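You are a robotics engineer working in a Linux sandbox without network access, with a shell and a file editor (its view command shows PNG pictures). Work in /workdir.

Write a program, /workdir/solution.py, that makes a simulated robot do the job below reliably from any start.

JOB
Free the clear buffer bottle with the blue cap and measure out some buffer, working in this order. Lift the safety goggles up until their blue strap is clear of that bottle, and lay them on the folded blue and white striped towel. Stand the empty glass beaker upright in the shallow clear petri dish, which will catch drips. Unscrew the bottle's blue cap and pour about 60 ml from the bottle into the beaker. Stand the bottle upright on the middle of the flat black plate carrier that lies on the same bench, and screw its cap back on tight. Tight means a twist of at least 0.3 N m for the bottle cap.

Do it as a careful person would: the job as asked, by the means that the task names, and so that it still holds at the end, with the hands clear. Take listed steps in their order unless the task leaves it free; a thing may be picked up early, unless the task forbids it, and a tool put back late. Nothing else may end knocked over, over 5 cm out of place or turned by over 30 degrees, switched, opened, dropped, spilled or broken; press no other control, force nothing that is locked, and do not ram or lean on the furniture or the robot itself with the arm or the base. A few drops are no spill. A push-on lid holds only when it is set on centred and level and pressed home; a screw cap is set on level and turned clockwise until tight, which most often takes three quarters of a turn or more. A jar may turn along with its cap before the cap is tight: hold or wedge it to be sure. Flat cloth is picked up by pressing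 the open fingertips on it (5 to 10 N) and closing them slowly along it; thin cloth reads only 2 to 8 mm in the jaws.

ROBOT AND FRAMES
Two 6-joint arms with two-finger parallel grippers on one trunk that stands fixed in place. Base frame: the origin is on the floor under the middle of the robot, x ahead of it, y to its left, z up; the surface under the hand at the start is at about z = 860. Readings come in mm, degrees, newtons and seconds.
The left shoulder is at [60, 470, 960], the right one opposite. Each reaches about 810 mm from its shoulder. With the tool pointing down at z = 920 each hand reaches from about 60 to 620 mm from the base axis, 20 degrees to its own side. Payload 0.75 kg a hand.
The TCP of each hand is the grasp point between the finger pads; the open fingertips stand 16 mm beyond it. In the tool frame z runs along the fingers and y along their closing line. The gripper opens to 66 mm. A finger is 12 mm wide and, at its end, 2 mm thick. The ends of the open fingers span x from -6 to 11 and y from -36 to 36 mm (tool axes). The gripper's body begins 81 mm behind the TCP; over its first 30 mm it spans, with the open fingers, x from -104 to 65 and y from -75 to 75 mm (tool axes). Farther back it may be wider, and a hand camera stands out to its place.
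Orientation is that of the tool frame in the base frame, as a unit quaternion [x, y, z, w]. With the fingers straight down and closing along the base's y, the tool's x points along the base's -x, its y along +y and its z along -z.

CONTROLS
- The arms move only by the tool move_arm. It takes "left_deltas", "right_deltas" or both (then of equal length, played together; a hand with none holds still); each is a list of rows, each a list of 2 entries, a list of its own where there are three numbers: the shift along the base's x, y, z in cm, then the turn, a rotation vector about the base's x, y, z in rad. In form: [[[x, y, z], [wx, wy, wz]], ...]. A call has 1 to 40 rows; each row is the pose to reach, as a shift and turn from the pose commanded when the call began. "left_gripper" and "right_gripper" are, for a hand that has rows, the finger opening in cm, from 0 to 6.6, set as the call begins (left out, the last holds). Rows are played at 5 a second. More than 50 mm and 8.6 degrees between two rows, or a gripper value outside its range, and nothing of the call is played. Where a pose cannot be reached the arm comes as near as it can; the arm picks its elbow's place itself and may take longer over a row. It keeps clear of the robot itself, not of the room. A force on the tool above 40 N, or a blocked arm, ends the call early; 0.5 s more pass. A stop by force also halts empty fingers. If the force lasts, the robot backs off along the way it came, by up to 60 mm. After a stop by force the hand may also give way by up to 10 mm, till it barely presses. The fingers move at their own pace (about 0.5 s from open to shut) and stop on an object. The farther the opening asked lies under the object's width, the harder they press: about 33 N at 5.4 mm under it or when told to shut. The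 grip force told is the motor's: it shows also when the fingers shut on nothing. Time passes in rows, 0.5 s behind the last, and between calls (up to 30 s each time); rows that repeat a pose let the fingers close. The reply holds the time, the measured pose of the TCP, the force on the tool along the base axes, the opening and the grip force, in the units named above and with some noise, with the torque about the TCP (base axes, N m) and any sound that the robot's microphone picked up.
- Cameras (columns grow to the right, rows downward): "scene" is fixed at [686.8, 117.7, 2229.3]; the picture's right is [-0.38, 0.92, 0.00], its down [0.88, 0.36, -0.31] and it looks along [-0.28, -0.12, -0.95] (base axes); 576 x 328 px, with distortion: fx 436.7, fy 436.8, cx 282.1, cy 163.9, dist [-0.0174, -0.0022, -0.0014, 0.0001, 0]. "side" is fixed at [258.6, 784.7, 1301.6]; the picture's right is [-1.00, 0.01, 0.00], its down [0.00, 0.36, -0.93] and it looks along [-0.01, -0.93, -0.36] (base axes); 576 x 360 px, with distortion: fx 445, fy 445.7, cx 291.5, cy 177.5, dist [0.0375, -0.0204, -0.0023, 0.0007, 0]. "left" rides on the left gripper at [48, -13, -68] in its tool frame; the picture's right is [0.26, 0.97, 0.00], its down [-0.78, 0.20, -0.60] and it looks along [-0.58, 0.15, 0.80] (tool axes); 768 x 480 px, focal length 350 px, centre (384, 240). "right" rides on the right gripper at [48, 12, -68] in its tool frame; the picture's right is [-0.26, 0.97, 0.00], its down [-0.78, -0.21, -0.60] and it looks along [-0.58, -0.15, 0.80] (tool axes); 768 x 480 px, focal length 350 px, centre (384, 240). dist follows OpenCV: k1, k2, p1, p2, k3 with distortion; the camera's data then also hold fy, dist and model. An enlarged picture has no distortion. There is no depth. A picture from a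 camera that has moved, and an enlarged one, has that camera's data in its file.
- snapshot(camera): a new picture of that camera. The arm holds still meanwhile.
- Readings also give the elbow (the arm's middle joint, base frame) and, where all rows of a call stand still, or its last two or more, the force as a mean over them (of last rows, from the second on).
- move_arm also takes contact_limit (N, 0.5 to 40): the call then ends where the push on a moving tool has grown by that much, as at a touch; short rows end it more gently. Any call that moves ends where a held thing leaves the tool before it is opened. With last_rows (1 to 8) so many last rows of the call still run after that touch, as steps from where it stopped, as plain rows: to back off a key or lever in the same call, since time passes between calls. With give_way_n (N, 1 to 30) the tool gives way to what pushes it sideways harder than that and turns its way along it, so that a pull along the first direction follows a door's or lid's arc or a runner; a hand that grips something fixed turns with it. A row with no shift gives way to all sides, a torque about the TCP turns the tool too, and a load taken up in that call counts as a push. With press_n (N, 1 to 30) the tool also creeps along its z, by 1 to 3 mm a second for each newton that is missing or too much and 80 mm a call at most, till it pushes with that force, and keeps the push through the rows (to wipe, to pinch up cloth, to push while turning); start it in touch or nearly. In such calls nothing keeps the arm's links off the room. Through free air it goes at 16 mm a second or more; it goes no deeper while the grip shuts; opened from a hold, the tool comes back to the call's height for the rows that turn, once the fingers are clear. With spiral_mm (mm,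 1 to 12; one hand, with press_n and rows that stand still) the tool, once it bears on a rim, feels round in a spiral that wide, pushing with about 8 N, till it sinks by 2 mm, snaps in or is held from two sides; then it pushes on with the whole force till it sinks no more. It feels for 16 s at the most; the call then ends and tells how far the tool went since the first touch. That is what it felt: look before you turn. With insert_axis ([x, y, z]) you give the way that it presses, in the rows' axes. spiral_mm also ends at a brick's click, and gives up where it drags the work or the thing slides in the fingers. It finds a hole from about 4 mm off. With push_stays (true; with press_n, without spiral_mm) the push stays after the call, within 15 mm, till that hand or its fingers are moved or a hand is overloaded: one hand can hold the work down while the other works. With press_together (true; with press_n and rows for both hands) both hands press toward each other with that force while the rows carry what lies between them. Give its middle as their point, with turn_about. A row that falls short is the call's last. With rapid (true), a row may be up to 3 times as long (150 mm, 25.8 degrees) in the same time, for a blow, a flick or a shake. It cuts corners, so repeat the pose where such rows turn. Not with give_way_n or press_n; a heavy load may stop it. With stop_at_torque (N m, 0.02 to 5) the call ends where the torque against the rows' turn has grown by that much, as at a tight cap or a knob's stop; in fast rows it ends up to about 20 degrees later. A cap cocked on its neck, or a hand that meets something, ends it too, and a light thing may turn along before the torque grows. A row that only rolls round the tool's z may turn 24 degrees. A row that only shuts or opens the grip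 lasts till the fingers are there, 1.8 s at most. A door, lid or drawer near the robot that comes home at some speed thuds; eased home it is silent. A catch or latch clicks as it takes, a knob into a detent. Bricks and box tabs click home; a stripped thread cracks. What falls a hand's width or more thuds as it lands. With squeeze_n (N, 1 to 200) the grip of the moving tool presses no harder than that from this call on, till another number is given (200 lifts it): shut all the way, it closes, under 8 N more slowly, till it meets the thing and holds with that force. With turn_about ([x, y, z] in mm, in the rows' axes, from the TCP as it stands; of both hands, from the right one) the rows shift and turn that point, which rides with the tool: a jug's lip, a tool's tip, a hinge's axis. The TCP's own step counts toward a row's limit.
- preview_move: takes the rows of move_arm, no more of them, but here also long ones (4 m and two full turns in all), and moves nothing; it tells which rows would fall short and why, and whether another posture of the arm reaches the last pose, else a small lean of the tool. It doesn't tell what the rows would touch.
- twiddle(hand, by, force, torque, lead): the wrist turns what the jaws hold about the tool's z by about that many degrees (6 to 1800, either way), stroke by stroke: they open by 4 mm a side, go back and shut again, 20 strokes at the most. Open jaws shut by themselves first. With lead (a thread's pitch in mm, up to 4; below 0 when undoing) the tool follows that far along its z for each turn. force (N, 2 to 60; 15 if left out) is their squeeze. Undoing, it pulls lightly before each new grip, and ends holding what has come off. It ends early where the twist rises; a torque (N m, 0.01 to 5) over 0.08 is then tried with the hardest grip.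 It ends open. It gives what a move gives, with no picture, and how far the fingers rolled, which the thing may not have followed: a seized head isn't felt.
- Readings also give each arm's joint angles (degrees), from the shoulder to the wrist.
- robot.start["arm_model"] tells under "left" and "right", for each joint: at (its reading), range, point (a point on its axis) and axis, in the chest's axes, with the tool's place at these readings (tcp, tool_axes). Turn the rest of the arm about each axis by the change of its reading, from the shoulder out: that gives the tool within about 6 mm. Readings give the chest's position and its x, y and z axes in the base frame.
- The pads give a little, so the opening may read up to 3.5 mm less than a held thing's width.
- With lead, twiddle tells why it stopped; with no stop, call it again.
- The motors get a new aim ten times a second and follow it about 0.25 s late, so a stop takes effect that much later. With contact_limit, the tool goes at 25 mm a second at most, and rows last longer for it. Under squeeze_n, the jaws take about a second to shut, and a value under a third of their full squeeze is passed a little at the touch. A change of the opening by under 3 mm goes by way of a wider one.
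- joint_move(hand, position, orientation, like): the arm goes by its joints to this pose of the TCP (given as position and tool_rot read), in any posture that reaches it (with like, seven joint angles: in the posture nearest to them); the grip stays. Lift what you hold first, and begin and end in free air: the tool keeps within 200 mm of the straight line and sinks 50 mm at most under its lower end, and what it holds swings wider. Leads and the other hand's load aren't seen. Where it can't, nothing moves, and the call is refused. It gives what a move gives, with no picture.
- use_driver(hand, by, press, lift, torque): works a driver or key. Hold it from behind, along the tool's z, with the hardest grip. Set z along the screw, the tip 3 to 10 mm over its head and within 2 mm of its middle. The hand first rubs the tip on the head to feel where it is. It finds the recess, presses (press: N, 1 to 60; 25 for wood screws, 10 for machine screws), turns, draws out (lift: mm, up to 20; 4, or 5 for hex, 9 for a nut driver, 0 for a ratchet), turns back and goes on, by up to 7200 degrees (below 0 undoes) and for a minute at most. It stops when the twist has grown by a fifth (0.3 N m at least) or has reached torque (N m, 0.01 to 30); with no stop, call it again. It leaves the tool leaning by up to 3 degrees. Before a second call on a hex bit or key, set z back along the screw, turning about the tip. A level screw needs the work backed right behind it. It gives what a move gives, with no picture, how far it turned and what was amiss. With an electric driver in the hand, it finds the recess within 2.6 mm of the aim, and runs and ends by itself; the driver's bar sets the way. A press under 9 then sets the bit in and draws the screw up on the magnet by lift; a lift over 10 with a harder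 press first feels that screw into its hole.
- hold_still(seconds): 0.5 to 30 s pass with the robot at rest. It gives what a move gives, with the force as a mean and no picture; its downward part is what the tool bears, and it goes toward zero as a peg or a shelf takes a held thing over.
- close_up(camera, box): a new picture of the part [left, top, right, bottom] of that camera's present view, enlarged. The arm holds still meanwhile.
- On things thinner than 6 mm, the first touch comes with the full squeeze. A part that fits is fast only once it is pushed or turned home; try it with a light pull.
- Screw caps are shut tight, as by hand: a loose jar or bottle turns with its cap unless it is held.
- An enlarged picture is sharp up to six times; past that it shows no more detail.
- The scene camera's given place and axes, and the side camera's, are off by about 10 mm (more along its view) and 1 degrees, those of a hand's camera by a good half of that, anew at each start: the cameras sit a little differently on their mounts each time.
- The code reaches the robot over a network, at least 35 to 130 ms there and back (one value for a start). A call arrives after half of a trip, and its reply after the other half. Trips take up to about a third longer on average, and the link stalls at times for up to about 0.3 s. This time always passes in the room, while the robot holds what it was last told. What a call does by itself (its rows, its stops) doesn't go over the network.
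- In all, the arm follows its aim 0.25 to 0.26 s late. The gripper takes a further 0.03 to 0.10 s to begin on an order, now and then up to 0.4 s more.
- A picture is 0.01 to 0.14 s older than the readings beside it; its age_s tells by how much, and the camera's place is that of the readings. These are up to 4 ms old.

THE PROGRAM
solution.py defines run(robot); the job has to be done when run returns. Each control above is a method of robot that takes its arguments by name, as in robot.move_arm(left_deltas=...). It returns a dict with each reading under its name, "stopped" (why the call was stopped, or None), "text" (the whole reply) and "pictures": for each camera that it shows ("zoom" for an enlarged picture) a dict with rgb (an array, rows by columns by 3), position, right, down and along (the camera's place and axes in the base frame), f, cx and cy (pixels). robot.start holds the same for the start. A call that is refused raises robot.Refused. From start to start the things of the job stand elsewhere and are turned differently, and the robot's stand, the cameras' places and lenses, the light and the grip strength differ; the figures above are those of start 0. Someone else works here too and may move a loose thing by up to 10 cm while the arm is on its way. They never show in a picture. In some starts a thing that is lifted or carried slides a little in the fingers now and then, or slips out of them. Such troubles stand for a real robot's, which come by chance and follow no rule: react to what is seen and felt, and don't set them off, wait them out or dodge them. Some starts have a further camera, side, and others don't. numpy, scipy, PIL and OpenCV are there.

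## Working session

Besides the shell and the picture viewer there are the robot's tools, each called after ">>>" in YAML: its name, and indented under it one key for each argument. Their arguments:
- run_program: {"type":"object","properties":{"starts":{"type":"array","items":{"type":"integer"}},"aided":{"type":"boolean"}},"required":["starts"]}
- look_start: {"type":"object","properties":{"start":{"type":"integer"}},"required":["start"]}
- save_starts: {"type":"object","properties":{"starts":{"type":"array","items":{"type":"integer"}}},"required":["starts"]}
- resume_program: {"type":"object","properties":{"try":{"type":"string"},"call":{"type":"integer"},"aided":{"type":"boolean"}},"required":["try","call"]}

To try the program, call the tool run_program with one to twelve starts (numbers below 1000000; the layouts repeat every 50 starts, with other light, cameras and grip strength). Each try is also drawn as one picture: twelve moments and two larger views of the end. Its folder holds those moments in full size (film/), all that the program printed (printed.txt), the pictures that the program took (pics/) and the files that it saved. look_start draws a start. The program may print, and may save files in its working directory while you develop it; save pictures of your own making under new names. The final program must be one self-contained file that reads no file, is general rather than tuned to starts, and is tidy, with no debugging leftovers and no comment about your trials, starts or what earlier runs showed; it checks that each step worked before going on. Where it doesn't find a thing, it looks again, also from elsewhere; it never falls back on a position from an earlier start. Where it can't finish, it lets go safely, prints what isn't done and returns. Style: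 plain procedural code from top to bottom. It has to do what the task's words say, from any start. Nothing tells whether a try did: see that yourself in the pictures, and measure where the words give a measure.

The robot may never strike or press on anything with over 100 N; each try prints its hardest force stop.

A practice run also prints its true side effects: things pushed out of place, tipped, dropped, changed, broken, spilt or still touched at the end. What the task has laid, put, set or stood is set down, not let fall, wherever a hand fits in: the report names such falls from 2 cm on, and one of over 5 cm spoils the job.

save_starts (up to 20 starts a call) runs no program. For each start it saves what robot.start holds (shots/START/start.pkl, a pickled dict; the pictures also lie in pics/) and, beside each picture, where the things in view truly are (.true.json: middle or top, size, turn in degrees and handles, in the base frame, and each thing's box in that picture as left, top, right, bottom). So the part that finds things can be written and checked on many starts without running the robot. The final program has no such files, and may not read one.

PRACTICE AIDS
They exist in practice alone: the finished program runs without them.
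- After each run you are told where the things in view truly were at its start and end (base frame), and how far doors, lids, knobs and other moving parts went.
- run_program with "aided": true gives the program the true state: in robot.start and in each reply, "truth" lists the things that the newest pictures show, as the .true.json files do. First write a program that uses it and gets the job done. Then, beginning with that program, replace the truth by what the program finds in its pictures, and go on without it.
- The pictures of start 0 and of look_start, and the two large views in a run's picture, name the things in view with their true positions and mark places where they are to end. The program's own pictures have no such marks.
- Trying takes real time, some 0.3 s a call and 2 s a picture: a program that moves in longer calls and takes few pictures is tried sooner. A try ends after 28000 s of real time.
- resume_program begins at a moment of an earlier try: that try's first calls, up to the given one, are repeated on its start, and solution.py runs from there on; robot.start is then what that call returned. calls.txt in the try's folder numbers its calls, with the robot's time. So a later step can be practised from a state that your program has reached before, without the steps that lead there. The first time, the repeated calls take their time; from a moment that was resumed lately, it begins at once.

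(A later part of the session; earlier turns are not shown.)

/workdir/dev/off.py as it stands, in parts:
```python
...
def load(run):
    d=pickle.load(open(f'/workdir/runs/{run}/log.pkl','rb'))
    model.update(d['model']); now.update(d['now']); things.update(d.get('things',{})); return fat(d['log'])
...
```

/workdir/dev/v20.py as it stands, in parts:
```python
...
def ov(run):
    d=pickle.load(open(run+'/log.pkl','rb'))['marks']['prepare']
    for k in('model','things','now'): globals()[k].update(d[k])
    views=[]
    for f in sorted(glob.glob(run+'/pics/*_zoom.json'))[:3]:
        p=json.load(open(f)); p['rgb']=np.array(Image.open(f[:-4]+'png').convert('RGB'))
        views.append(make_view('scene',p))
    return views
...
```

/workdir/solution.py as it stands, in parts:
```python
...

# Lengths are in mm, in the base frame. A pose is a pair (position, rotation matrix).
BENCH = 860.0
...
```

View /workdir/runs/056_start43/film.png

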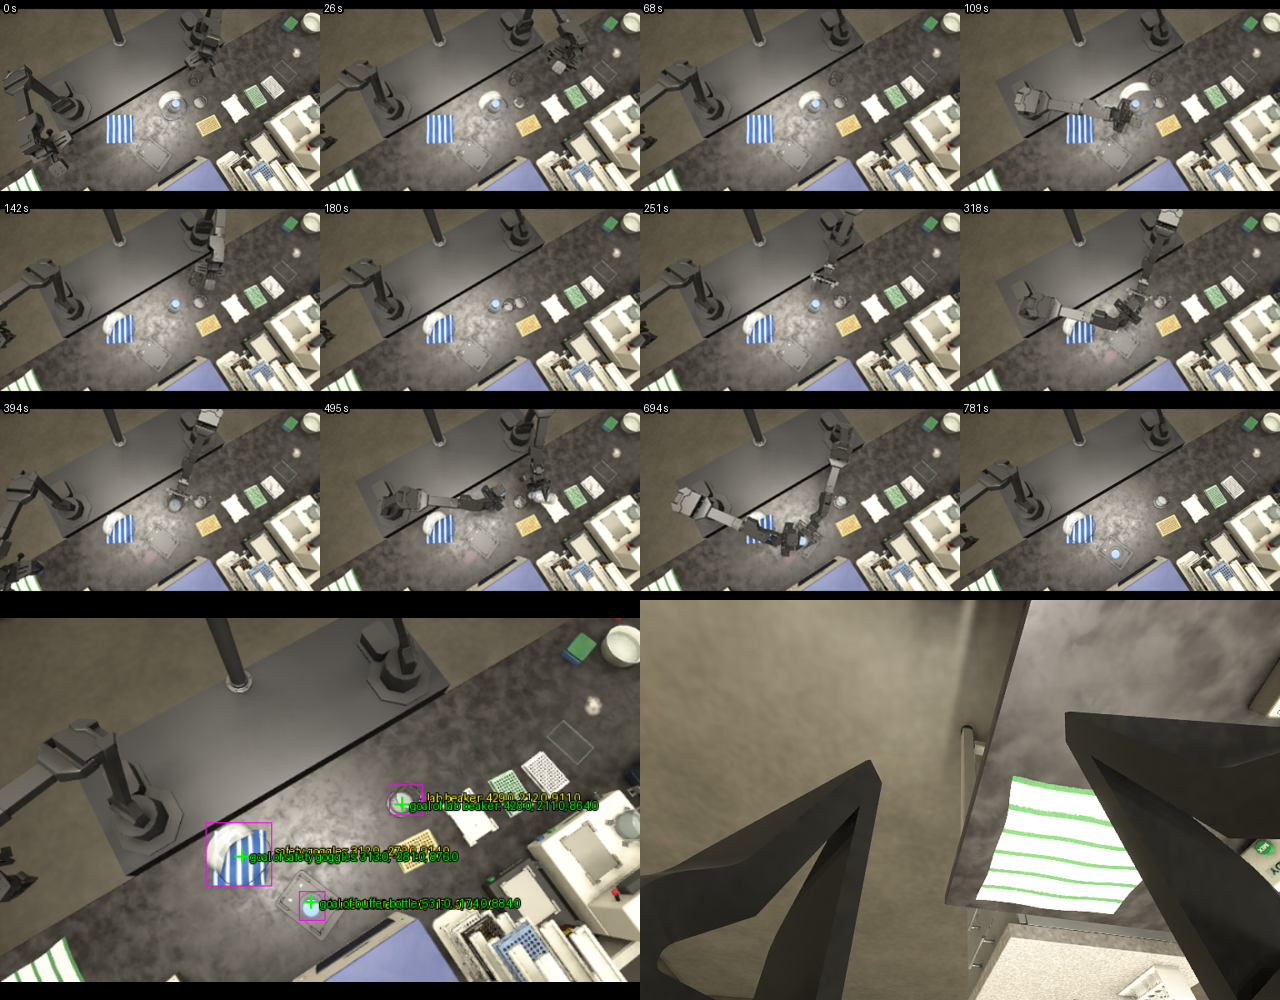

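```bash
cd /workdir; cat dev/v9.py | head -30; ls runs/056_start43/pics | grep png | tr '\n' ' '; echo; grep -n "^def " solution.py | sed -n '1,200p' | awk -F'[ (]' '{printf "%s%s ", $1, $2}' ; echo
```

```text
from dev.off import *
def views(x):
    if isinstance(x,dict): return [x] if 'rgb' in x else []
    return [v for y in x for v in views(y)] if isinstance(x,(list,tuple)) else []
def mont(ims,w=560):
    cols=1680//w if len(ims)>4 else 2
    ims=[cv2.resize(i,(w,int(w*.6)),interpolation=cv2.INTER_AREA) for i in ims]; ims+=[0*ims[0]]*(-len(ims)%cols)
    cv2.imwrite('/tmp/m.png',np.vstack([np.hstack(ims[k:k+cols]) for k in range(0,len(ims),cols)]))
if __name__=='__main__':
    L=load(sys.argv[1]); ims=[bgr(v) for t,x in L if t in sys.argv[2].split(',') for v in views(x)]
    mont([ims[i] for i in eval(sys.argv[3])] if len(sys.argv)>3 else ims,int(sys.argv[4]) if len(sys.argv)>4 else 560)
000_left.png 000_right.png 000_scene.png 000_side.png 004_left.png 008_left.png 011_left.png 015_left.png 018_left.png 022_left.png 025_left.png 029_left.png 034_right.png 037_right.png 041_right.png 044_right.png 048_right.png 052_right.png 055_right.png 059_right.png 061_zoom.png 062_zoom.png 063_zoom.png 064_zoom.png 065_zoom.png 066_zoom.png 067_zoom.png 069_zoom.png 070_zoom.png 071_zoom.png 072_zoom.png 073_zoom.png 078_zoom.png 101_zoom.png 102_zoom.png 103_zoom.png 106_left.png 107_zoom.png 117_left.png 118_zoom.png 144_zoom.png 145_zoom.png 146_zoom.png 147_zoom.png 148_zoom.png 149_zoom.png 153_left.png 154_zoom.png 163_left.png 164_zoom.png 174_left.png 175_zoom.png 178_zoom.png 179_zoom.png 180_zoom.png 181_zoom.png 182_zoom.png 183_zoom.png 184_zoom.png 185_zoom.png 186_zoom.png 187_zoom.png 188_zoom.png 189_zoom.png 190_zoom.png 199_zoom.png 209_zoom.png 228_zoom.png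 230_zoom.png 282_zoom.png 289_zoom.png 303_zoom.png 309_zoom.png 310_zoom.png 311_zoom.png 312_zoom.png 313_zoom.png 314_zoom.png 321_zoom.png 329_zoom.png 334_zoom.png 340_zoom.png 345_zoom.png 350_zoom.png 356_zoom.png 361_zoom.png 366_zoom.png 372_zoom.png 380_zoom.png 389_zoom.png 394_zoom.png 396_zoom.png 399_right.png 401_zoom.png 407_zoom.png 452_zoom.png 460_zoom.png 463_zoom.png 480_zoom.png 484_zoom.png 485_zoom.png 486_zoom.png 
39:defrot 43:defrotvec 47:defrot_y 52:defrot_z 57:deflength 61:defunit 65:defdegrees_between 69:defheading 73:deflevel 77:defat 81:deftool 86:defcompose 90:definverse 94:defplace 98:defshifted 102:defturned 109:deflinks 119:defforward 123:defas_told 128:defpostures 147:defjoint_room 153:defnearest_posture 157:defmotor_signs 162:defmotor_angles 166:defjoints 170:defreading 174:defrounding 179:defpose_of 183:defgap 189:defcall 195:defset_aim 201:defswing 210:defgive 216:defcommand 234:defplay 248:defrest 254:defbetween 261:deftrack 274:defjoint_line 283:defglide 291:defslide 297:defapproach 310:defgrip 339:defother_hand 343:defparked 348:defarm_balls 357:defball_gap 361:defskin 371:defwhere 378:defclearance 405:defease 412:defranked 426:defroute 458:defgo_to 471:defgo_to_best 479:defpark 494:deffinger 498:deftold_pose 503:defmake_view 513:deftrue_camera 520:defsnapshot 524:defproject 537:defsample 543:defclose_up 556:defpast_fingers 568:defpast_arms 580:defblur 584:deflog_grey 588:defgrid 606:defmodel_from 615:defbench_pattern 638:defmatch_patterns 661:defpeak_shift 665:deffind_fingertips 681:deffit_model 708:defcalibrate 734:defbegin 748:defsurvey 762:defoverview 768:defblueness 773:defcurve 780:defring 784:defmirrored 809:deflaid_flat 820:defedge_field 833:defstamp 844:defmatch_shape 866:deffind_shape 875:deffind_towel 897:defbottle_shape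 901:deflocate 915:defglimpse 940:deflook 945:defsearch 965:defclutter 980:defcap_in_hand 1007:defcollar_shift 1022:defsteps_down 1031:defsurface_edges 1036:defbase_height 1043:defcontents 1055:defby_closeness 1059:defheadings 1064:deffacing_of 1068:deffrom_above 1074:defreach_for 1090:defholds 1094:deftake 1104:defholding 1109:defset_down 1116:deflet_go 1125:defstanding_ways 1132:defsight 1140:defrise 1147:defwithdraw 1153:deffloor_under 1160:defstand_aside 1171:deffree_hand 1181:defapart 1191:defstrap_ways 1201:deftowel_ways 1208:defstrap_plan 1212:deftake_goggles 1223:defcentre_goggles 1235:defmove_goggles 1258:defrim_ways 1272:defmove_beaker 1303:deffrom_shoulder 1307:defoff_carrier 1313:defstrain 1324:deflane_to 1334:defworking_places 1352:defcarrier_turn 1358:defdrag_ways 1375:defdrag_plan 1383:defdrag_carrier 1418:defcap_grip 1425:defstroke_ways 1432:defleaving_room 1444:defbody_grip 1448:defbody_ways 1453:defhold_bottle 1464:defneck_foot 1469:defsight_bottle 1476:defsettle_bottle 1488:defsteady_bottle 1498:defput_bottle 1506:defmake_room 1520:defover_neck 1527:defstroke 1533:defgrip_cap 1540:defcomes_off 1553:defunscrew_cap 1576:defopen_bottle 1589:defpour_pose 1599:defpour_kinds 1603:defpour_ways 1607:defwatching_ways 1617:deftilt_over_beaker 1638:deftip_bottle 1645:defright_bottle 1654:defview_of_beaker 1660:defpour_buffer 1689:defstand_bottle 1704:defcentre_bottle 1717:defcheck_cap 1728:defcap_height 1732:defset_cap_on 1759:defturn_cap 1767:defleave_cap 1772:defscrew_cap 1793:defclose_bottle 1810:defcheck_bottle 1816:defleave_bottle 1825:defreturn_carrier 1838:defprepare 1849:defrecover 1870:defattempt 1895:defrun 
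```

```bash
cd /workdir; n=$(grep -n "^def pour" solution.py | head -1 | cut -d: -f1); sed -n "$((n-60)),\$p" solution.py
```

```text
    return [shifted(cap_grip(things["bottle"][0], angle), (risen + rise * k / (len(angles) - 1)) * UP)
            for k, angle in enumerate(angles)]


def grip_cap(poses):
    approach("right", poses[0])
    grip("right", 0)
    if not holds("right", "cap"):
        raise Trouble("the right hand has no good hold of the cap")


def comes_off(pose):
    """Pull lightly on the gripped cap, then a little further, and tell whether it follows."""
    start, neck = pose_of("right"), neck_foot()
    for height, least in ((14, 6.5), (26, 17.5)):
        slide("right", shifted(start, height * UP), step=3, push=0 * UP)
        if not holds("right", "cap"):
            raise Trouble("the cap slips out of the fingers")
        if (pose_of("right")[0] - start[0] - (neck_foot() - neck))[2] < least:
            slide("right", pose, push=0 * UP)
            return False
    return True


def unscrew_cap(at_least):
    """Undo the cap stroke by stroke, and from some degrees on try whether it is free."""
    hold_bottle()
    steady_bottle()
    angles = over_neck(1, 56)
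    grip("right", 56)
    span = angles[-1] - angles[0]
    for undone in np.arange(0, 600, span):
        risen = min(undone, THREAD) * LEAD
        poses = stroke(angles, risen, span * LEAD)
        if undone:
            grip("right", 54)
            slide("right", *poses[-2::-1], turn=8)
        grip_cap(poses)
        in_hand = compose(inverse(pose_of("right")), (neck_foot() + (135 + risen) * UP, np.eye(3)))
        now["cap loosened"] = True
        slide("right", *poses[1:], turn=4.5, push=1.5 * UP)
        if undone + span >= at_least and comes_off(poses[-1]):
            held["right"], now["open"] = ("cap", in_hand), True
            return slide("right", shifted(poses[-1], 30 * UP), step=8)
    raise Trouble("the cap does not come off")


def open_bottle():
    if "right" not in held:
        unscrew_cap(0 if "cap loosened" in now else THREAD - 30)
    park("right")


# ---------------------------------------------------------------- pouring

WANTED = 60  # ml
DRY_TILT, FULL_TILT = 60, 93  # between which the buffer begins to run and the pouring is given up
ML_PER_DEGREE = 12  # about, once it runs


def pour_pose(towards, side, tilt):
    """The tool's pose with the bottle tilted sideways; its lip nears the beaker's mouth as the tilt grows."""
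    own = facing_of(holding("left", (UP, np.eye(3))))
    tip = rot(level(towards) * np.radians(-side * tilt))
    across = level(towards + 90 * side)
    short, over = (np.interp(tilt, (0, 40, 60, 95), values) for values in ((100, 50, 10, 10), (95, 76, 56, 30)))
    lip = things["beaker"][0] - short * across + (95 + over) * UP
    return holding("left", (lip - tip @ (18.5 * across + 148 * UP), tip @ rot_z(np.radians(towards - own))))


def pour_kinds():
    return [(towards, side) for side in (-1, 1) for towards in headings("left", things["beaker"][0], 60, 10)]


def pour_ways():
    return [[pour_pose(*kind, tilt) for tilt in (0, 20, 40, DRY_TILT, 95)] for kind in pour_kinds()]


def watching_ways():
    """Poses from which the right hand's camera looks at the beaker's lower part from low down, beside the cap."""
    eye, axes = model["right", "camera"]
    ray, foot = axes @ unit([-0.56, -0.33, 1]), things["beaker"][0]
    for distance, towards in itertools.product((220, 260, 300, 350, 400, 450), headings("right", foot, 48, 8)):
        pitch = min(range(30, 90), key=lambda pitch: abs((tool(0, pitch) @ ray)[2] + 0.38))
        axes = tool(towards - heading(tool(0, pitch) @ ray), pitch)
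        yield [(foot + 20 * UP - axes @ (eye + distance * ray), axes)]


def tilt_over_beaker():
    """Hold the bottle over the beaker, tilted as far as it keeps its buffer, and see that its lip is in place."""
    hold_bottle()
    look("beaker")
    rise("left")
    ways = pour_ways()
    way = go_to_best("left", ranked("left", ways, gap("left"), held["left"], ["beaker"]))
    now["pouring"] = pour_kinds()[[other is way for other in ways].index(True)]
    slide("left", *way[1:3])
    slide("left", way[3], step=6, turn=3)
    view = close_up("scene", place(where("bottle"), 131 * UP), 60)
    shift, (foot, axes) = collar_shift(view, pose_of("left"), held["left"][1]), where("bottle")
    held["left"] = "bottle", compose(inverse(pose_of("left")), (foot + (shift @ axes[:, 2]) * axes[:, 2], axes))
    if length(shift) > 13:
        right_bottle()
        put_bottle(things["bottle"][0])
        raise Trouble("the bottle has slid in the fingers")
    slide("left", shifted(way[3], -at(shift, 0)), step=4)
    rest("left")


def tip_bottle(degrees):
    """Tilt the bottle further by the wrist's last joint alone."""
    turn = np.radians([0, 0, 0, 0, 0, -now["pouring"][1] * degrees])
    if command("left", [aim["left"] + turn * part for part in np.linspace(0, 1, int(abs(degrees) / 3) + 2)[1:]]):
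        raise Trouble("the left arm was stopped as it poured")


def right_bottle():
    """Bring the bottle upright again if it is tilted over the beaker."""
    if "pouring" in now:
        slide("left", pour_pose(*now["pouring"], DRY_TILT), turn=3)
        park("right")
        slide("left", *[pour_pose(*now["pouring"], tilt) for tilt in (40, 20, 0)])
        del now["pouring"]


def view_of_beaker():
    call("hold_still", seconds=2.5)
    view = close_up("right", things["beaker"][0] + 22 * UP, 45)
    return view


def pour_buffer():
    """Dip the bottle again and again, a little further each time, and read the beaker's level in between."""
    tilt_over_beaker()
    go_to_best("right", ranked("right", watching_ways(), gap("right"), held["right"]))
    rest("right")
    view = view_of_beaker()
    if "empty beaker" not in now:
        height = base_height(view, things["beaker"][0])
        now["empty beaker"] = height, surface_edges(view, things["beaker"][0] + height * UP)
    height, when_empty = now["empty beaker"]
    foot = things["beaker"][0] + height * UP
    poured, tilt, deepest = contents(view, foot, when_empty) or 0, DRY_TILT, DRY_TILT + 9
    while poured < WANTED - 3:
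        further = np.clip(0.7 * (WANTED - 2 - poured) / ML_PER_DEGREE, 0.15, 2.5)
        deepest += further
        if deepest > FULL_TILT:
            raise Trouble("the beaker does not fill")
        tip_bottle(deepest - tilt)
        call("hold_still", seconds=3.5)
        tilt = deepest - 6
        tip_bottle(tilt - deepest)
        seen = contents(view_of_beaker(), foot, when_empty)
        poured = seen or (poured and poured + further * ML_PER_DEGREE)
    print(f"The beaker holds about {poured:.0f} ml.")
    right_bottle()


# ---------------------------------------------------------------- closing the bottle

def stand_bottle():
    def plan():
        foot = at(things["carrier"][0], CARRIER_TOP)
        ways = standing_ways("left", foot, 36, 36, 100)
        return leaving_room(ranked("left", ways, gap("left"), held["left"], ["carrier"]), foot)

    hold_bottle()
    rise("left")
    way = reach_for("left", "carrier", plan, own_camera=False)
    slide("left", way[1])
    set_down("left", way[2])
    settle_bottle(CARRIER_TOP)
    centre_bottle()


def centre_bottle():
    """Shift the held bottle till it stands on the carrier's middle."""
    for _ in range(4):
        steady_bottle()
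        if apart("bottle", "carrier") < 5:
            return
        goal = shifted(pose_of("left"), at(things["carrier"][0] - things["bottle"][0], 0))
        slide("left", shifted(pose_of("left"), 12 * UP), shifted(goal, 12 * UP), step=4)
        set_down("left", goal)
        settle_bottle(CARRIER_TOP)
    raise Trouble("the bottle does not stay on the carrier's middle")


def check_cap():
    """See how the cap sits in the fingers. Returns by how many degrees it has tipped in them."""
    before = held["right"][1]
    view = snapshot("right")
    hold, score = cap_in_hand(view, before)
    if score < 0.5:
        raise Trouble("the cap is not to be seen in the hand")
    held["right"] = "cap", hold
    return degrees_between(before[1], hold[1])


def cap_height():
    return (where("cap")[0] - neck_foot())[2]


def set_cap_on():
    """Try the level cap on the neck, each time after a look and a little further afield, till it sinks in.

    Returns the headings of a stroke that begins there.
    """
    for _ in range(4):
        angles = over_neck(-1, gap("right"))
        if check_cap() < 3:
            break
    for trial in range(20):
        aside = 0.75 * np.sqrt(max(trial - 1, 0)) * level(137.5 * trial)
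        approach("right", shifted(cap_grip(neck_foot(), angles[0]), 18 * UP + aside))
        foot, axes = where("cap")
        seen = sight("cap", foot, 4)
        if seen is not None:
            held["right"] = "cap", compose(inverse(pose_of("right")), (seen, axes))
        seat = cap_grip(neck_foot(), angles[0])
        slide("right", shifted(seat, 15.5 * UP + aside), step=1.5)
        slide("right", shifted(seat, 7 * UP + aside), step=1.5, push=-1.5 * UP)
        if cap_height() < 145.5:
            slide("right", shifted(seat, 3 * UP), step=1.5, push=-4 * UP)
            if cap_height() < 142.5:
                return angles
        slide("right", shifted(pose_of("right"), (155 - cap_height()) * UP), step=3, push=0 * UP)
    raise Trouble("the cap does not go on the neck")


def turn_cap(poses):
    """Turn the gripped cap clockwise through poses. Returns how far it went, and the twist that it met at the end."""
    stopped = glide("right", poses[1:], turn=3, push=-3 * UP, stop_at_torque=TIGHT)
    if stopped and "torque" not in stopped:
        raise Trouble(f"the right arm was {stopped}")
    return degrees_between(pose_of("right")[1], poses[0][1]), np.inf if stopped else now["right_torque"][2]


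def leave_cap():
    grip("right", 56)
    slide("right", shifted(pose_of("right"), 35 * UP), step=8)


def screw_cap(done):
    """Screw the cap down stroke by stroke, till it resists one stroke and, gripped afresh, a short one too."""
    angles, resisted, free_twists = over_neck(-1, 56), False, [WRIST_FRICTION]
    span = angles[0] - angles[-1]
    while done < 2 * THREAD:
        poses = stroke(angles, max(THREAD - done, 0) * LEAD, -span * LEAD)
        grip_cap(poses)
        part, twist = turn_cap(poses[:4] if resisted else poses)
        resists = twist > np.median(free_twists) + TIGHT
        if not resists:
            free_twists.append(twist)
        elif resisted:
            if done < 0.6 * THREAD:
                raise Trouble("the cap sticks on the neck")
            return
        done, resisted = done + part, resists
        grip("right", 54)
        slide("right", *poses[int(min(part / span, 1) * (len(poses) - 1))::-1], turn=8)
    raise Trouble("the cap does not get tight")


def close_bottle():
    if "right" not in held:
        unscrew_cap(0)
    else:
        hold_bottle()
        steady_bottle()
    angles = set_cap_on()
    poses = stroke(angles, THREAD * LEAD, (angles[-1] - angles[0]) * LEAD)
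    del held["right"]
    now["open"] = False
    done, _ = turn_cap(poses)
    leave_cap()
    screw_cap(done)
    leave_cap()
    park("right")


def check_bottle():
    look("bottle")
    if apart("bottle", "carrier") > 12:
        raise Trouble("the bottle is not on the carrier's middle")


def leave_bottle():
    hold_bottle()
    centre_bottle()
    let_go("left", 66, CARRIER_TOP)
    slide("left", *from_above(pose_of("left"), 65, back=70)[1::-1], step=10)
    park("left")
    check_bottle()


def return_carrier():
    """Draw the carrier, and the bottle on it, back to about where it lay."""
    if "left" in held or apart("bottle", "carrier") > 12:
        drag_carrier(now["working place"])
        leave_bottle()
    back = now.get("carrier home", things["carrier"])[0] - things["carrier"][0]
    if length(back) > 28 or abs(carrier_turn()) > 15:
        drag_carrier(things["carrier"][0] + back * (1 - 10 / max(length(back), 10)))
    check_bottle()


# ---------------------------------------------------------------- the job

def prepare():
    for shift in ([0, 0, 0], [30, -20, 15]):
        if calibrate(survey(np.array(shift, float))):
            for hand in HANDS:
                set_aim(hand, aim[hand])
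            search(LEAST_SCORES)
            now["back edge"] = max(foot[0] for foot, _ in things.values()) + 100
            return
    raise Trouble("the cameras' pictures of the bench do not agree")


def recover():
    """Take note of what has left the fingers, take the hands away, and find the things anew."""
    right_bottle()
    call("hold_still", seconds=1.5)
    for hand in HANDS[::-1]:
        rest(hand)
        if hand in held and not holds(hand, held[hand][0]):
            name = held[hand][0]
            foot = where(name)[0]
            things[name] = at(foot, floor_under(foot)), np.eye(3)
            del held[hand]
        if hand not in held:
            withdraw(hand)
        elif held[hand][0] != "bottle":
            rise(hand)
    unseen = [name for name in sorted(set(things) - {"cap"} - {name for name, _ in held.values()}) if not glimpse(name)]
    lost = [name for name in unseen if name in GAPS and things[name][0][2] == BENCH]
    if lost and not held:
        search(lost)


def attempt(step, *arguments):
    """Do a step, and after trouble begin it again. Returns whether it has worked."""
    for trial in range(6):
        try:
            if trial:
                recover()
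            step(*arguments)
            return True
        except Exception as trouble:
            print(f"{step.__name__}: {trouble}")
    return False


STEPS = [(prepare, "find the things"),
         (move_goggles, "lay the goggles on the towel"),
         (move_beaker, "stand the beaker in the dish"),
         (make_room, "bring bottle and carrier into both hands' reach"),
         (open_bottle, "unscrew the cap"),
         (pour_buffer, f"pour {WANTED} ml into the beaker"),
         (stand_bottle, "stand the bottle on the carrier"),
         (close_bottle, "screw the cap on tight"),
         (leave_bottle, "leave the bottle on the carrier's middle"),
         (return_carrier, "draw the carrier back to its place")]


def run(robot):
    begin(robot)
    for number, (step, _) in enumerate(STEPS):
        if not attempt(step):
            for hand in HANDS[::-1]:
                attempt(free_hand, hand)
            print("Not done: " + "; ".join(words for _, words in STEPS[number:]) + ".")
            return
```

```bash
cd /workdir; cat runs/056_start43/pics/380_zoom.json; echo; sed -n '1022,1052p' solution.py; cat > dev/lastpour.py <<'EOF'
import glob, json, sys, cv2, numpy as np
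ims=[]
for s in range(40,50):
    d=f'runs/056_start{s}/pics'
    low=[f for f in sorted(glob.glob(d+'/*_zoom.json')) if json.load(open(f))['position'][2]<1150 and abs(json.load(open(f))['along'][2])<0.6]
    f=low[-1]; im=cv2.imread(f[:-5]+'.png'); print(s,len(low),f,im.shape)
    im=cv2.resize(im,(400,400*im.shape[0]//im.shape[1]),interpolation=cv2.INTER_AREA)
    im=cv2.resize(im,(400,400)) if im.shape[0]!=400 else im
    cv2.putText(im,str(s),(6,26),0,.9,(0,0,255),2); ims.append(im)
cv2.imwrite('/tmp/pour.png',np.vstack([np.hstack(ims[:5]),np.hstack(ims[5:])]))
EOF
python3 dev/lastpour.py
```

```text
{"position": [478.5, -133.7, 1910.9], "right": [0.5182, 0.8553, 0.0], "down": [0.8342, -0.5055, -0.2204], "along": [-0.1885, 0.1142, -0.9754], "f": 1574.6, "cx": 248.4, "cy": -205.1, "age_s": 0.115}
def steps_down(view, foot, heights, turns):
    """How much lighter it is just under than just over the beaker's wall: by shift aside, height and turn round it."""
    towards = heading(foot - view["pose"][0])
    middles = foot + np.arange(-8, 9)[:, None, None] * level(towards + 90) + heights[:, None] * UP
    points = middles[:, :, None] + [BORE * level(towards + turn) for turn in turns]
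    grey = log_grey(view, 1.2)
    return sample(grey, project(view, points - 0.7 * UP)) - sample(grey, project(view, points + 0.7 * UP))


def surface_edges(view, foot):
    """How much a surface at each level would outshine its surroundings along its edges."""
    return steps_down(view, foot, LEVELS, EDGES) * np.sign(np.cos(np.radians(EDGES)))


def base_height(view, foot):
    """How far over its supposed foot a view shows the dark edge of the empty beaker's base; 0 if the dish hides it."""
    heights = np.arange(-6, 6, 0.25)
    scores = np.tanh(steps_down(view, foot, heights, np.linspace(152, 208, 16))).mean(2).max(0)
    return heights[scores.argmax()] if scores.max() > 0.4 else 0.0


def contents(view, foot, when_empty):
    """The millilitres in the beaker, or None if no still surface shows that was not there before."""
    scores = np.tanh((surface_edges(view, foot) - maximum_filter1d(when_empty.clip(0), 3, axis=1)) / 0.04).mean(2).max(0)
    return ML_PER_MM * LEVELS[scores.argmax()] if scores.max() > 0.45 else None


# ---------------------------------------------------------------- handling

TOWEL_TOP, DISH_FLOOR, CARRIER_TOP = BENCH + 16, BENCH + 4, BENCH + 24
GAPS = {"goggles": (1.5, 12), "beaker": (0.9, 8), "bottle": (53, 63), "cap": (36, 46)}  # of fingers that hold a thing
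40 9 runs/056_start40/pics/310_zoom.json (480, 768, 3)
41 8 runs/056_start41/pics/293_zoom.json (480, 768, 3)
42 10 runs/056_start42/pics/303_zoom.json (480, 768, 3)
43 9 runs/056_start43/pics/372_zoom.json (480, 768, 3)
44 9 runs/056_start44/pics/313_zoom.json (480, 768, 3)
45 10 runs/056_start45/pics/312_zoom.json (480, 768, 3)
46 10 runs/056_start46/pics/313_zoom.json (480, 768, 3)
47 10 runs/056_start47/pics/292_zoom.json (480, 768, 3)
48 9 runs/056_start48/pics/297_zoom.json (480, 768, 3)
49 10 runs/056_start49/pics/315_zoom.json (480, 768, 3)
```

View /tmp/pour.png

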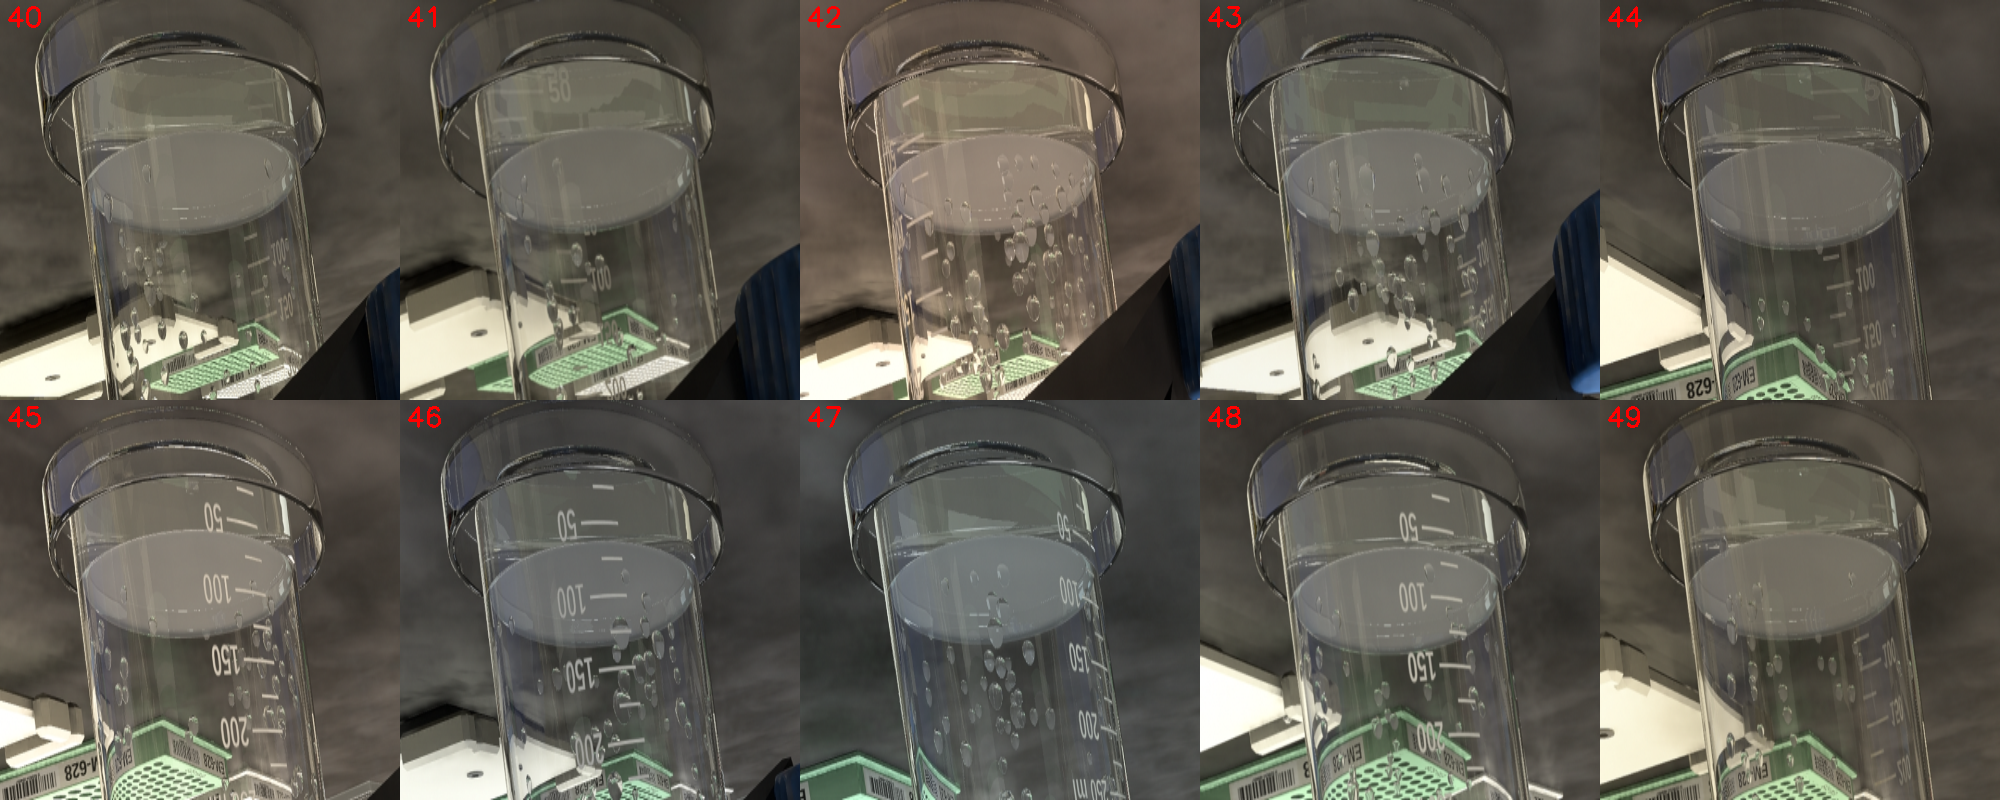

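```bash
cd /workdir; grep -n -E "^(BORE|ML_PER_MM|LEVELS|EDGES|TIGHT|THREAD|LEAD|WRIST_FRICTION)|BORE =|TIGHT =|ML_PER_MM =" solution.py; sed -n '1016,1021p' solution.py; sed -n '1410,1417p' solution.py; for s in 40 41 42 43 44 45 46 47 48 49; do echo "$s: $(grep -c -i torque runs/056_start$s/calls.txt) $(awk '{print $4}' runs/056_start$s/calls.txt | sort | uniq -c | tr '\n' ' ')"; done; head -3 runs/056_start40/calls.txt; grep -h -i -E "beaker" -A6 shots/0/pics/000_scene.true.json 2>/dev/null | head -30
```

```text
1017:BORE, ML_PER_MM = 32.3, 3.29  # the beaker's inner radius, and its graduation
1018:LEVELS = np.arange(0, 45, 0.25)
1019:EDGES = np.r_[np.linspace(-60, 60, 24), np.linspace(120, 240, 24)]  # the far and the near edge of a surface, in degrees
1413:THREAD, LEAD = 290, 4 / 360  # the cap's thread in degrees, and in mm a degree
1414:TIGHT, WRIST_FRICTION = 0.45, 0.2  # N m: the twist for a tight cap, and about what a freely turning one reads

BORE, ML_PER_MM = 32.3, 3.29  # the beaker's inner radius, and its graduation
LEVELS = np.arange(0, 45, 0.25)
EDGES = np.r_[np.linspace(-60, 60, 24), np.linspace(120, 240, 24)]  # the far and the near edge of a surface, in degrees



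# ---------------------------------------------------------------- the bottle and its cap

THREAD, LEAD = 290, 4 / 360  # the cap's thread in degrees, and in mm a degree
TIGHT, WRIST_FRICTION = 0.45, 0.2  # N m: the twist for a tight cap, and about what a freely turning one reads
BODY_GRIP = 75  # how high the left hand holds the bottle


40: 0      65 close_up      37 hold_still      20 joint_move     264 move_arm      20 snapshot 
41: 0      64 close_up      32 hold_still      20 joint_move     250 move_arm      20 snapshot 
42: 0      63 close_up      37 hold_still      20 joint_move     244 move_arm      20 snapshot 
43: 0      76 close_up      37 hold_still      20 joint_move     283 move_arm      22 snapshot 
44: 0      64 close_up      36 hold_still      20 joint_move     255 move_arm      21 snapshot 
45: 0      66 close_up      39 hold_still      20 joint_move     262 move_arm      20 snapshot 
46: 0      61 close_up      37 hold_still      20 joint_move     247 move_arm      21 snapshot 
47: 0      60 close_up      38 hold_still      20 joint_move     232 move_arm      20 snapshot 
48: 0      64 close_up      34 hold_still      20 joint_move     256 move_arm      20 snapshot 
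49: 0      59 close_up      38 hold_still      20 joint_move     226 move_arm      20 snapshot 
1 2.3 s joint_move
2 3.7 s joint_move
3 4.8 s hold_still
{"time_s": 0.0, "things": [{"name": "safety goggles", "centre": [365.0, 50.0, 897.0], "size": [164.0, 159.0, 76.0], "yaw": -90.0, "tilt": 1, "foot_top_z": [859.0, 936.0], "box": [275, 173, 331, 230]}, {"name": "blotting towel", "top": [278.0, -210.0, 876.0], "size": [150.0, 156.0], "yaw": 66.0}, {"name": "lab beaker", "centre": [293.0, 311.0, 907.0], "size": [75.0, 71.0, 95.0], "yaw": 79.0, "tilt": 0, "foot_top_z": [860.0, 955.0], "box": [377, 195, 407, 224]}, {"name": "petri dish", "top": [403.0, 197.0, 864.0], "size": [61.0, 61.0], "yaw": 78.0}, {"name": "buffer bottle", "centre": [375.0, 50.0, 934.0], "size": [66.0, 66.0, 148.0], "yaw": -90.0, "tilt": 0, "foot_top_z": [860.0, 1008.0], "box": [291, 189, 314, 216]}, {"name": "bench carrier", "top": [569.0, -106.0, 884.0], "size": [89.0, 131.0], "yaw": -94.0}, {"name": "bottle cap", "centre": [375.0, 50.0, 1003.0], "size": [42.0, 42.0, 16.0], "yaw": -90.0, "tilt": 0, "foot_top_z": [995.0, 1011.0], "box": [296, 188, 311, 204]}, {"name": "petri dish", "centre": [403.0, 197.0, 867.0], "size": [88.0, 88.0, 14.0], "yaw": 78.0, "tilt": 0, "foot_top_z": [860.0, 874.0], "box": [328, 217, 357, 246]}, {"name": "blotting towel", "centre": [278.0, -210.0, 868.0], "size": [158.0, 164.0, 17.0], "yaw": 66.0, "tilt": 0, "foot_top_z": [860.0, 877.0], "box": [207, 121, 272, 183]}, {"name": "teaching block", "centre": [550.0, -610.0, 877.0], "size": [86.0, 100.0, 34.0], "yaw": -82.0, "tilt": 0, "foot_top_z": [860.0, 894.0], "box": [72, 162, 111, 199]}, {"name": "plate lid", "centre": [570.0, 170.0, 872.0], "size": [86.0, 128.0, 9.0], "yaw": -6.0, "tilt": 0, "foot_top_z": [867.0, 876.0], "box":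 [291, 257, 340, 302]}, {"name": "microplate", "centre": [570.0, 170.0, 867.0], "size": [86.0, 128.0, 14.0], "yaw": -6.0, "tilt": 0, "foot_top_z": [860.0, 874.0], "box": [290, 258, 340, 303]}, {"name": "plate nest", "centre": [570.0, 360.0, 872.0], "size": [104.0, 146.0, 24.0], "yaw": -90.0, "tilt": 0, "foot_top_z": [860.0, 884.0], "box": [352, 274, 401, 333]}, {"name": "bench plate reader open key", "centre": [671.0, -278.0, 1042.0], "handles": [[668.0, -278.0, 1042.0]], "moves": "slides", "axis": [1.0, 0.0, 0.0], "now": -0.0, "shut_open": [0.0, 3.0]}, {"name": "incubator door", "centre": [728.0, -527.0, 1034.0], "handles": [[688.0, -395.0, 1035.0]], "moves": "turns", "axis": [0.0, 0.0, 1.0], "pivot": [720.0, -680.0, 860.0], "now": 0.0, "shut_open": [0.0, 115.0], "box": [-6, 202, 122, 260]}]}
```

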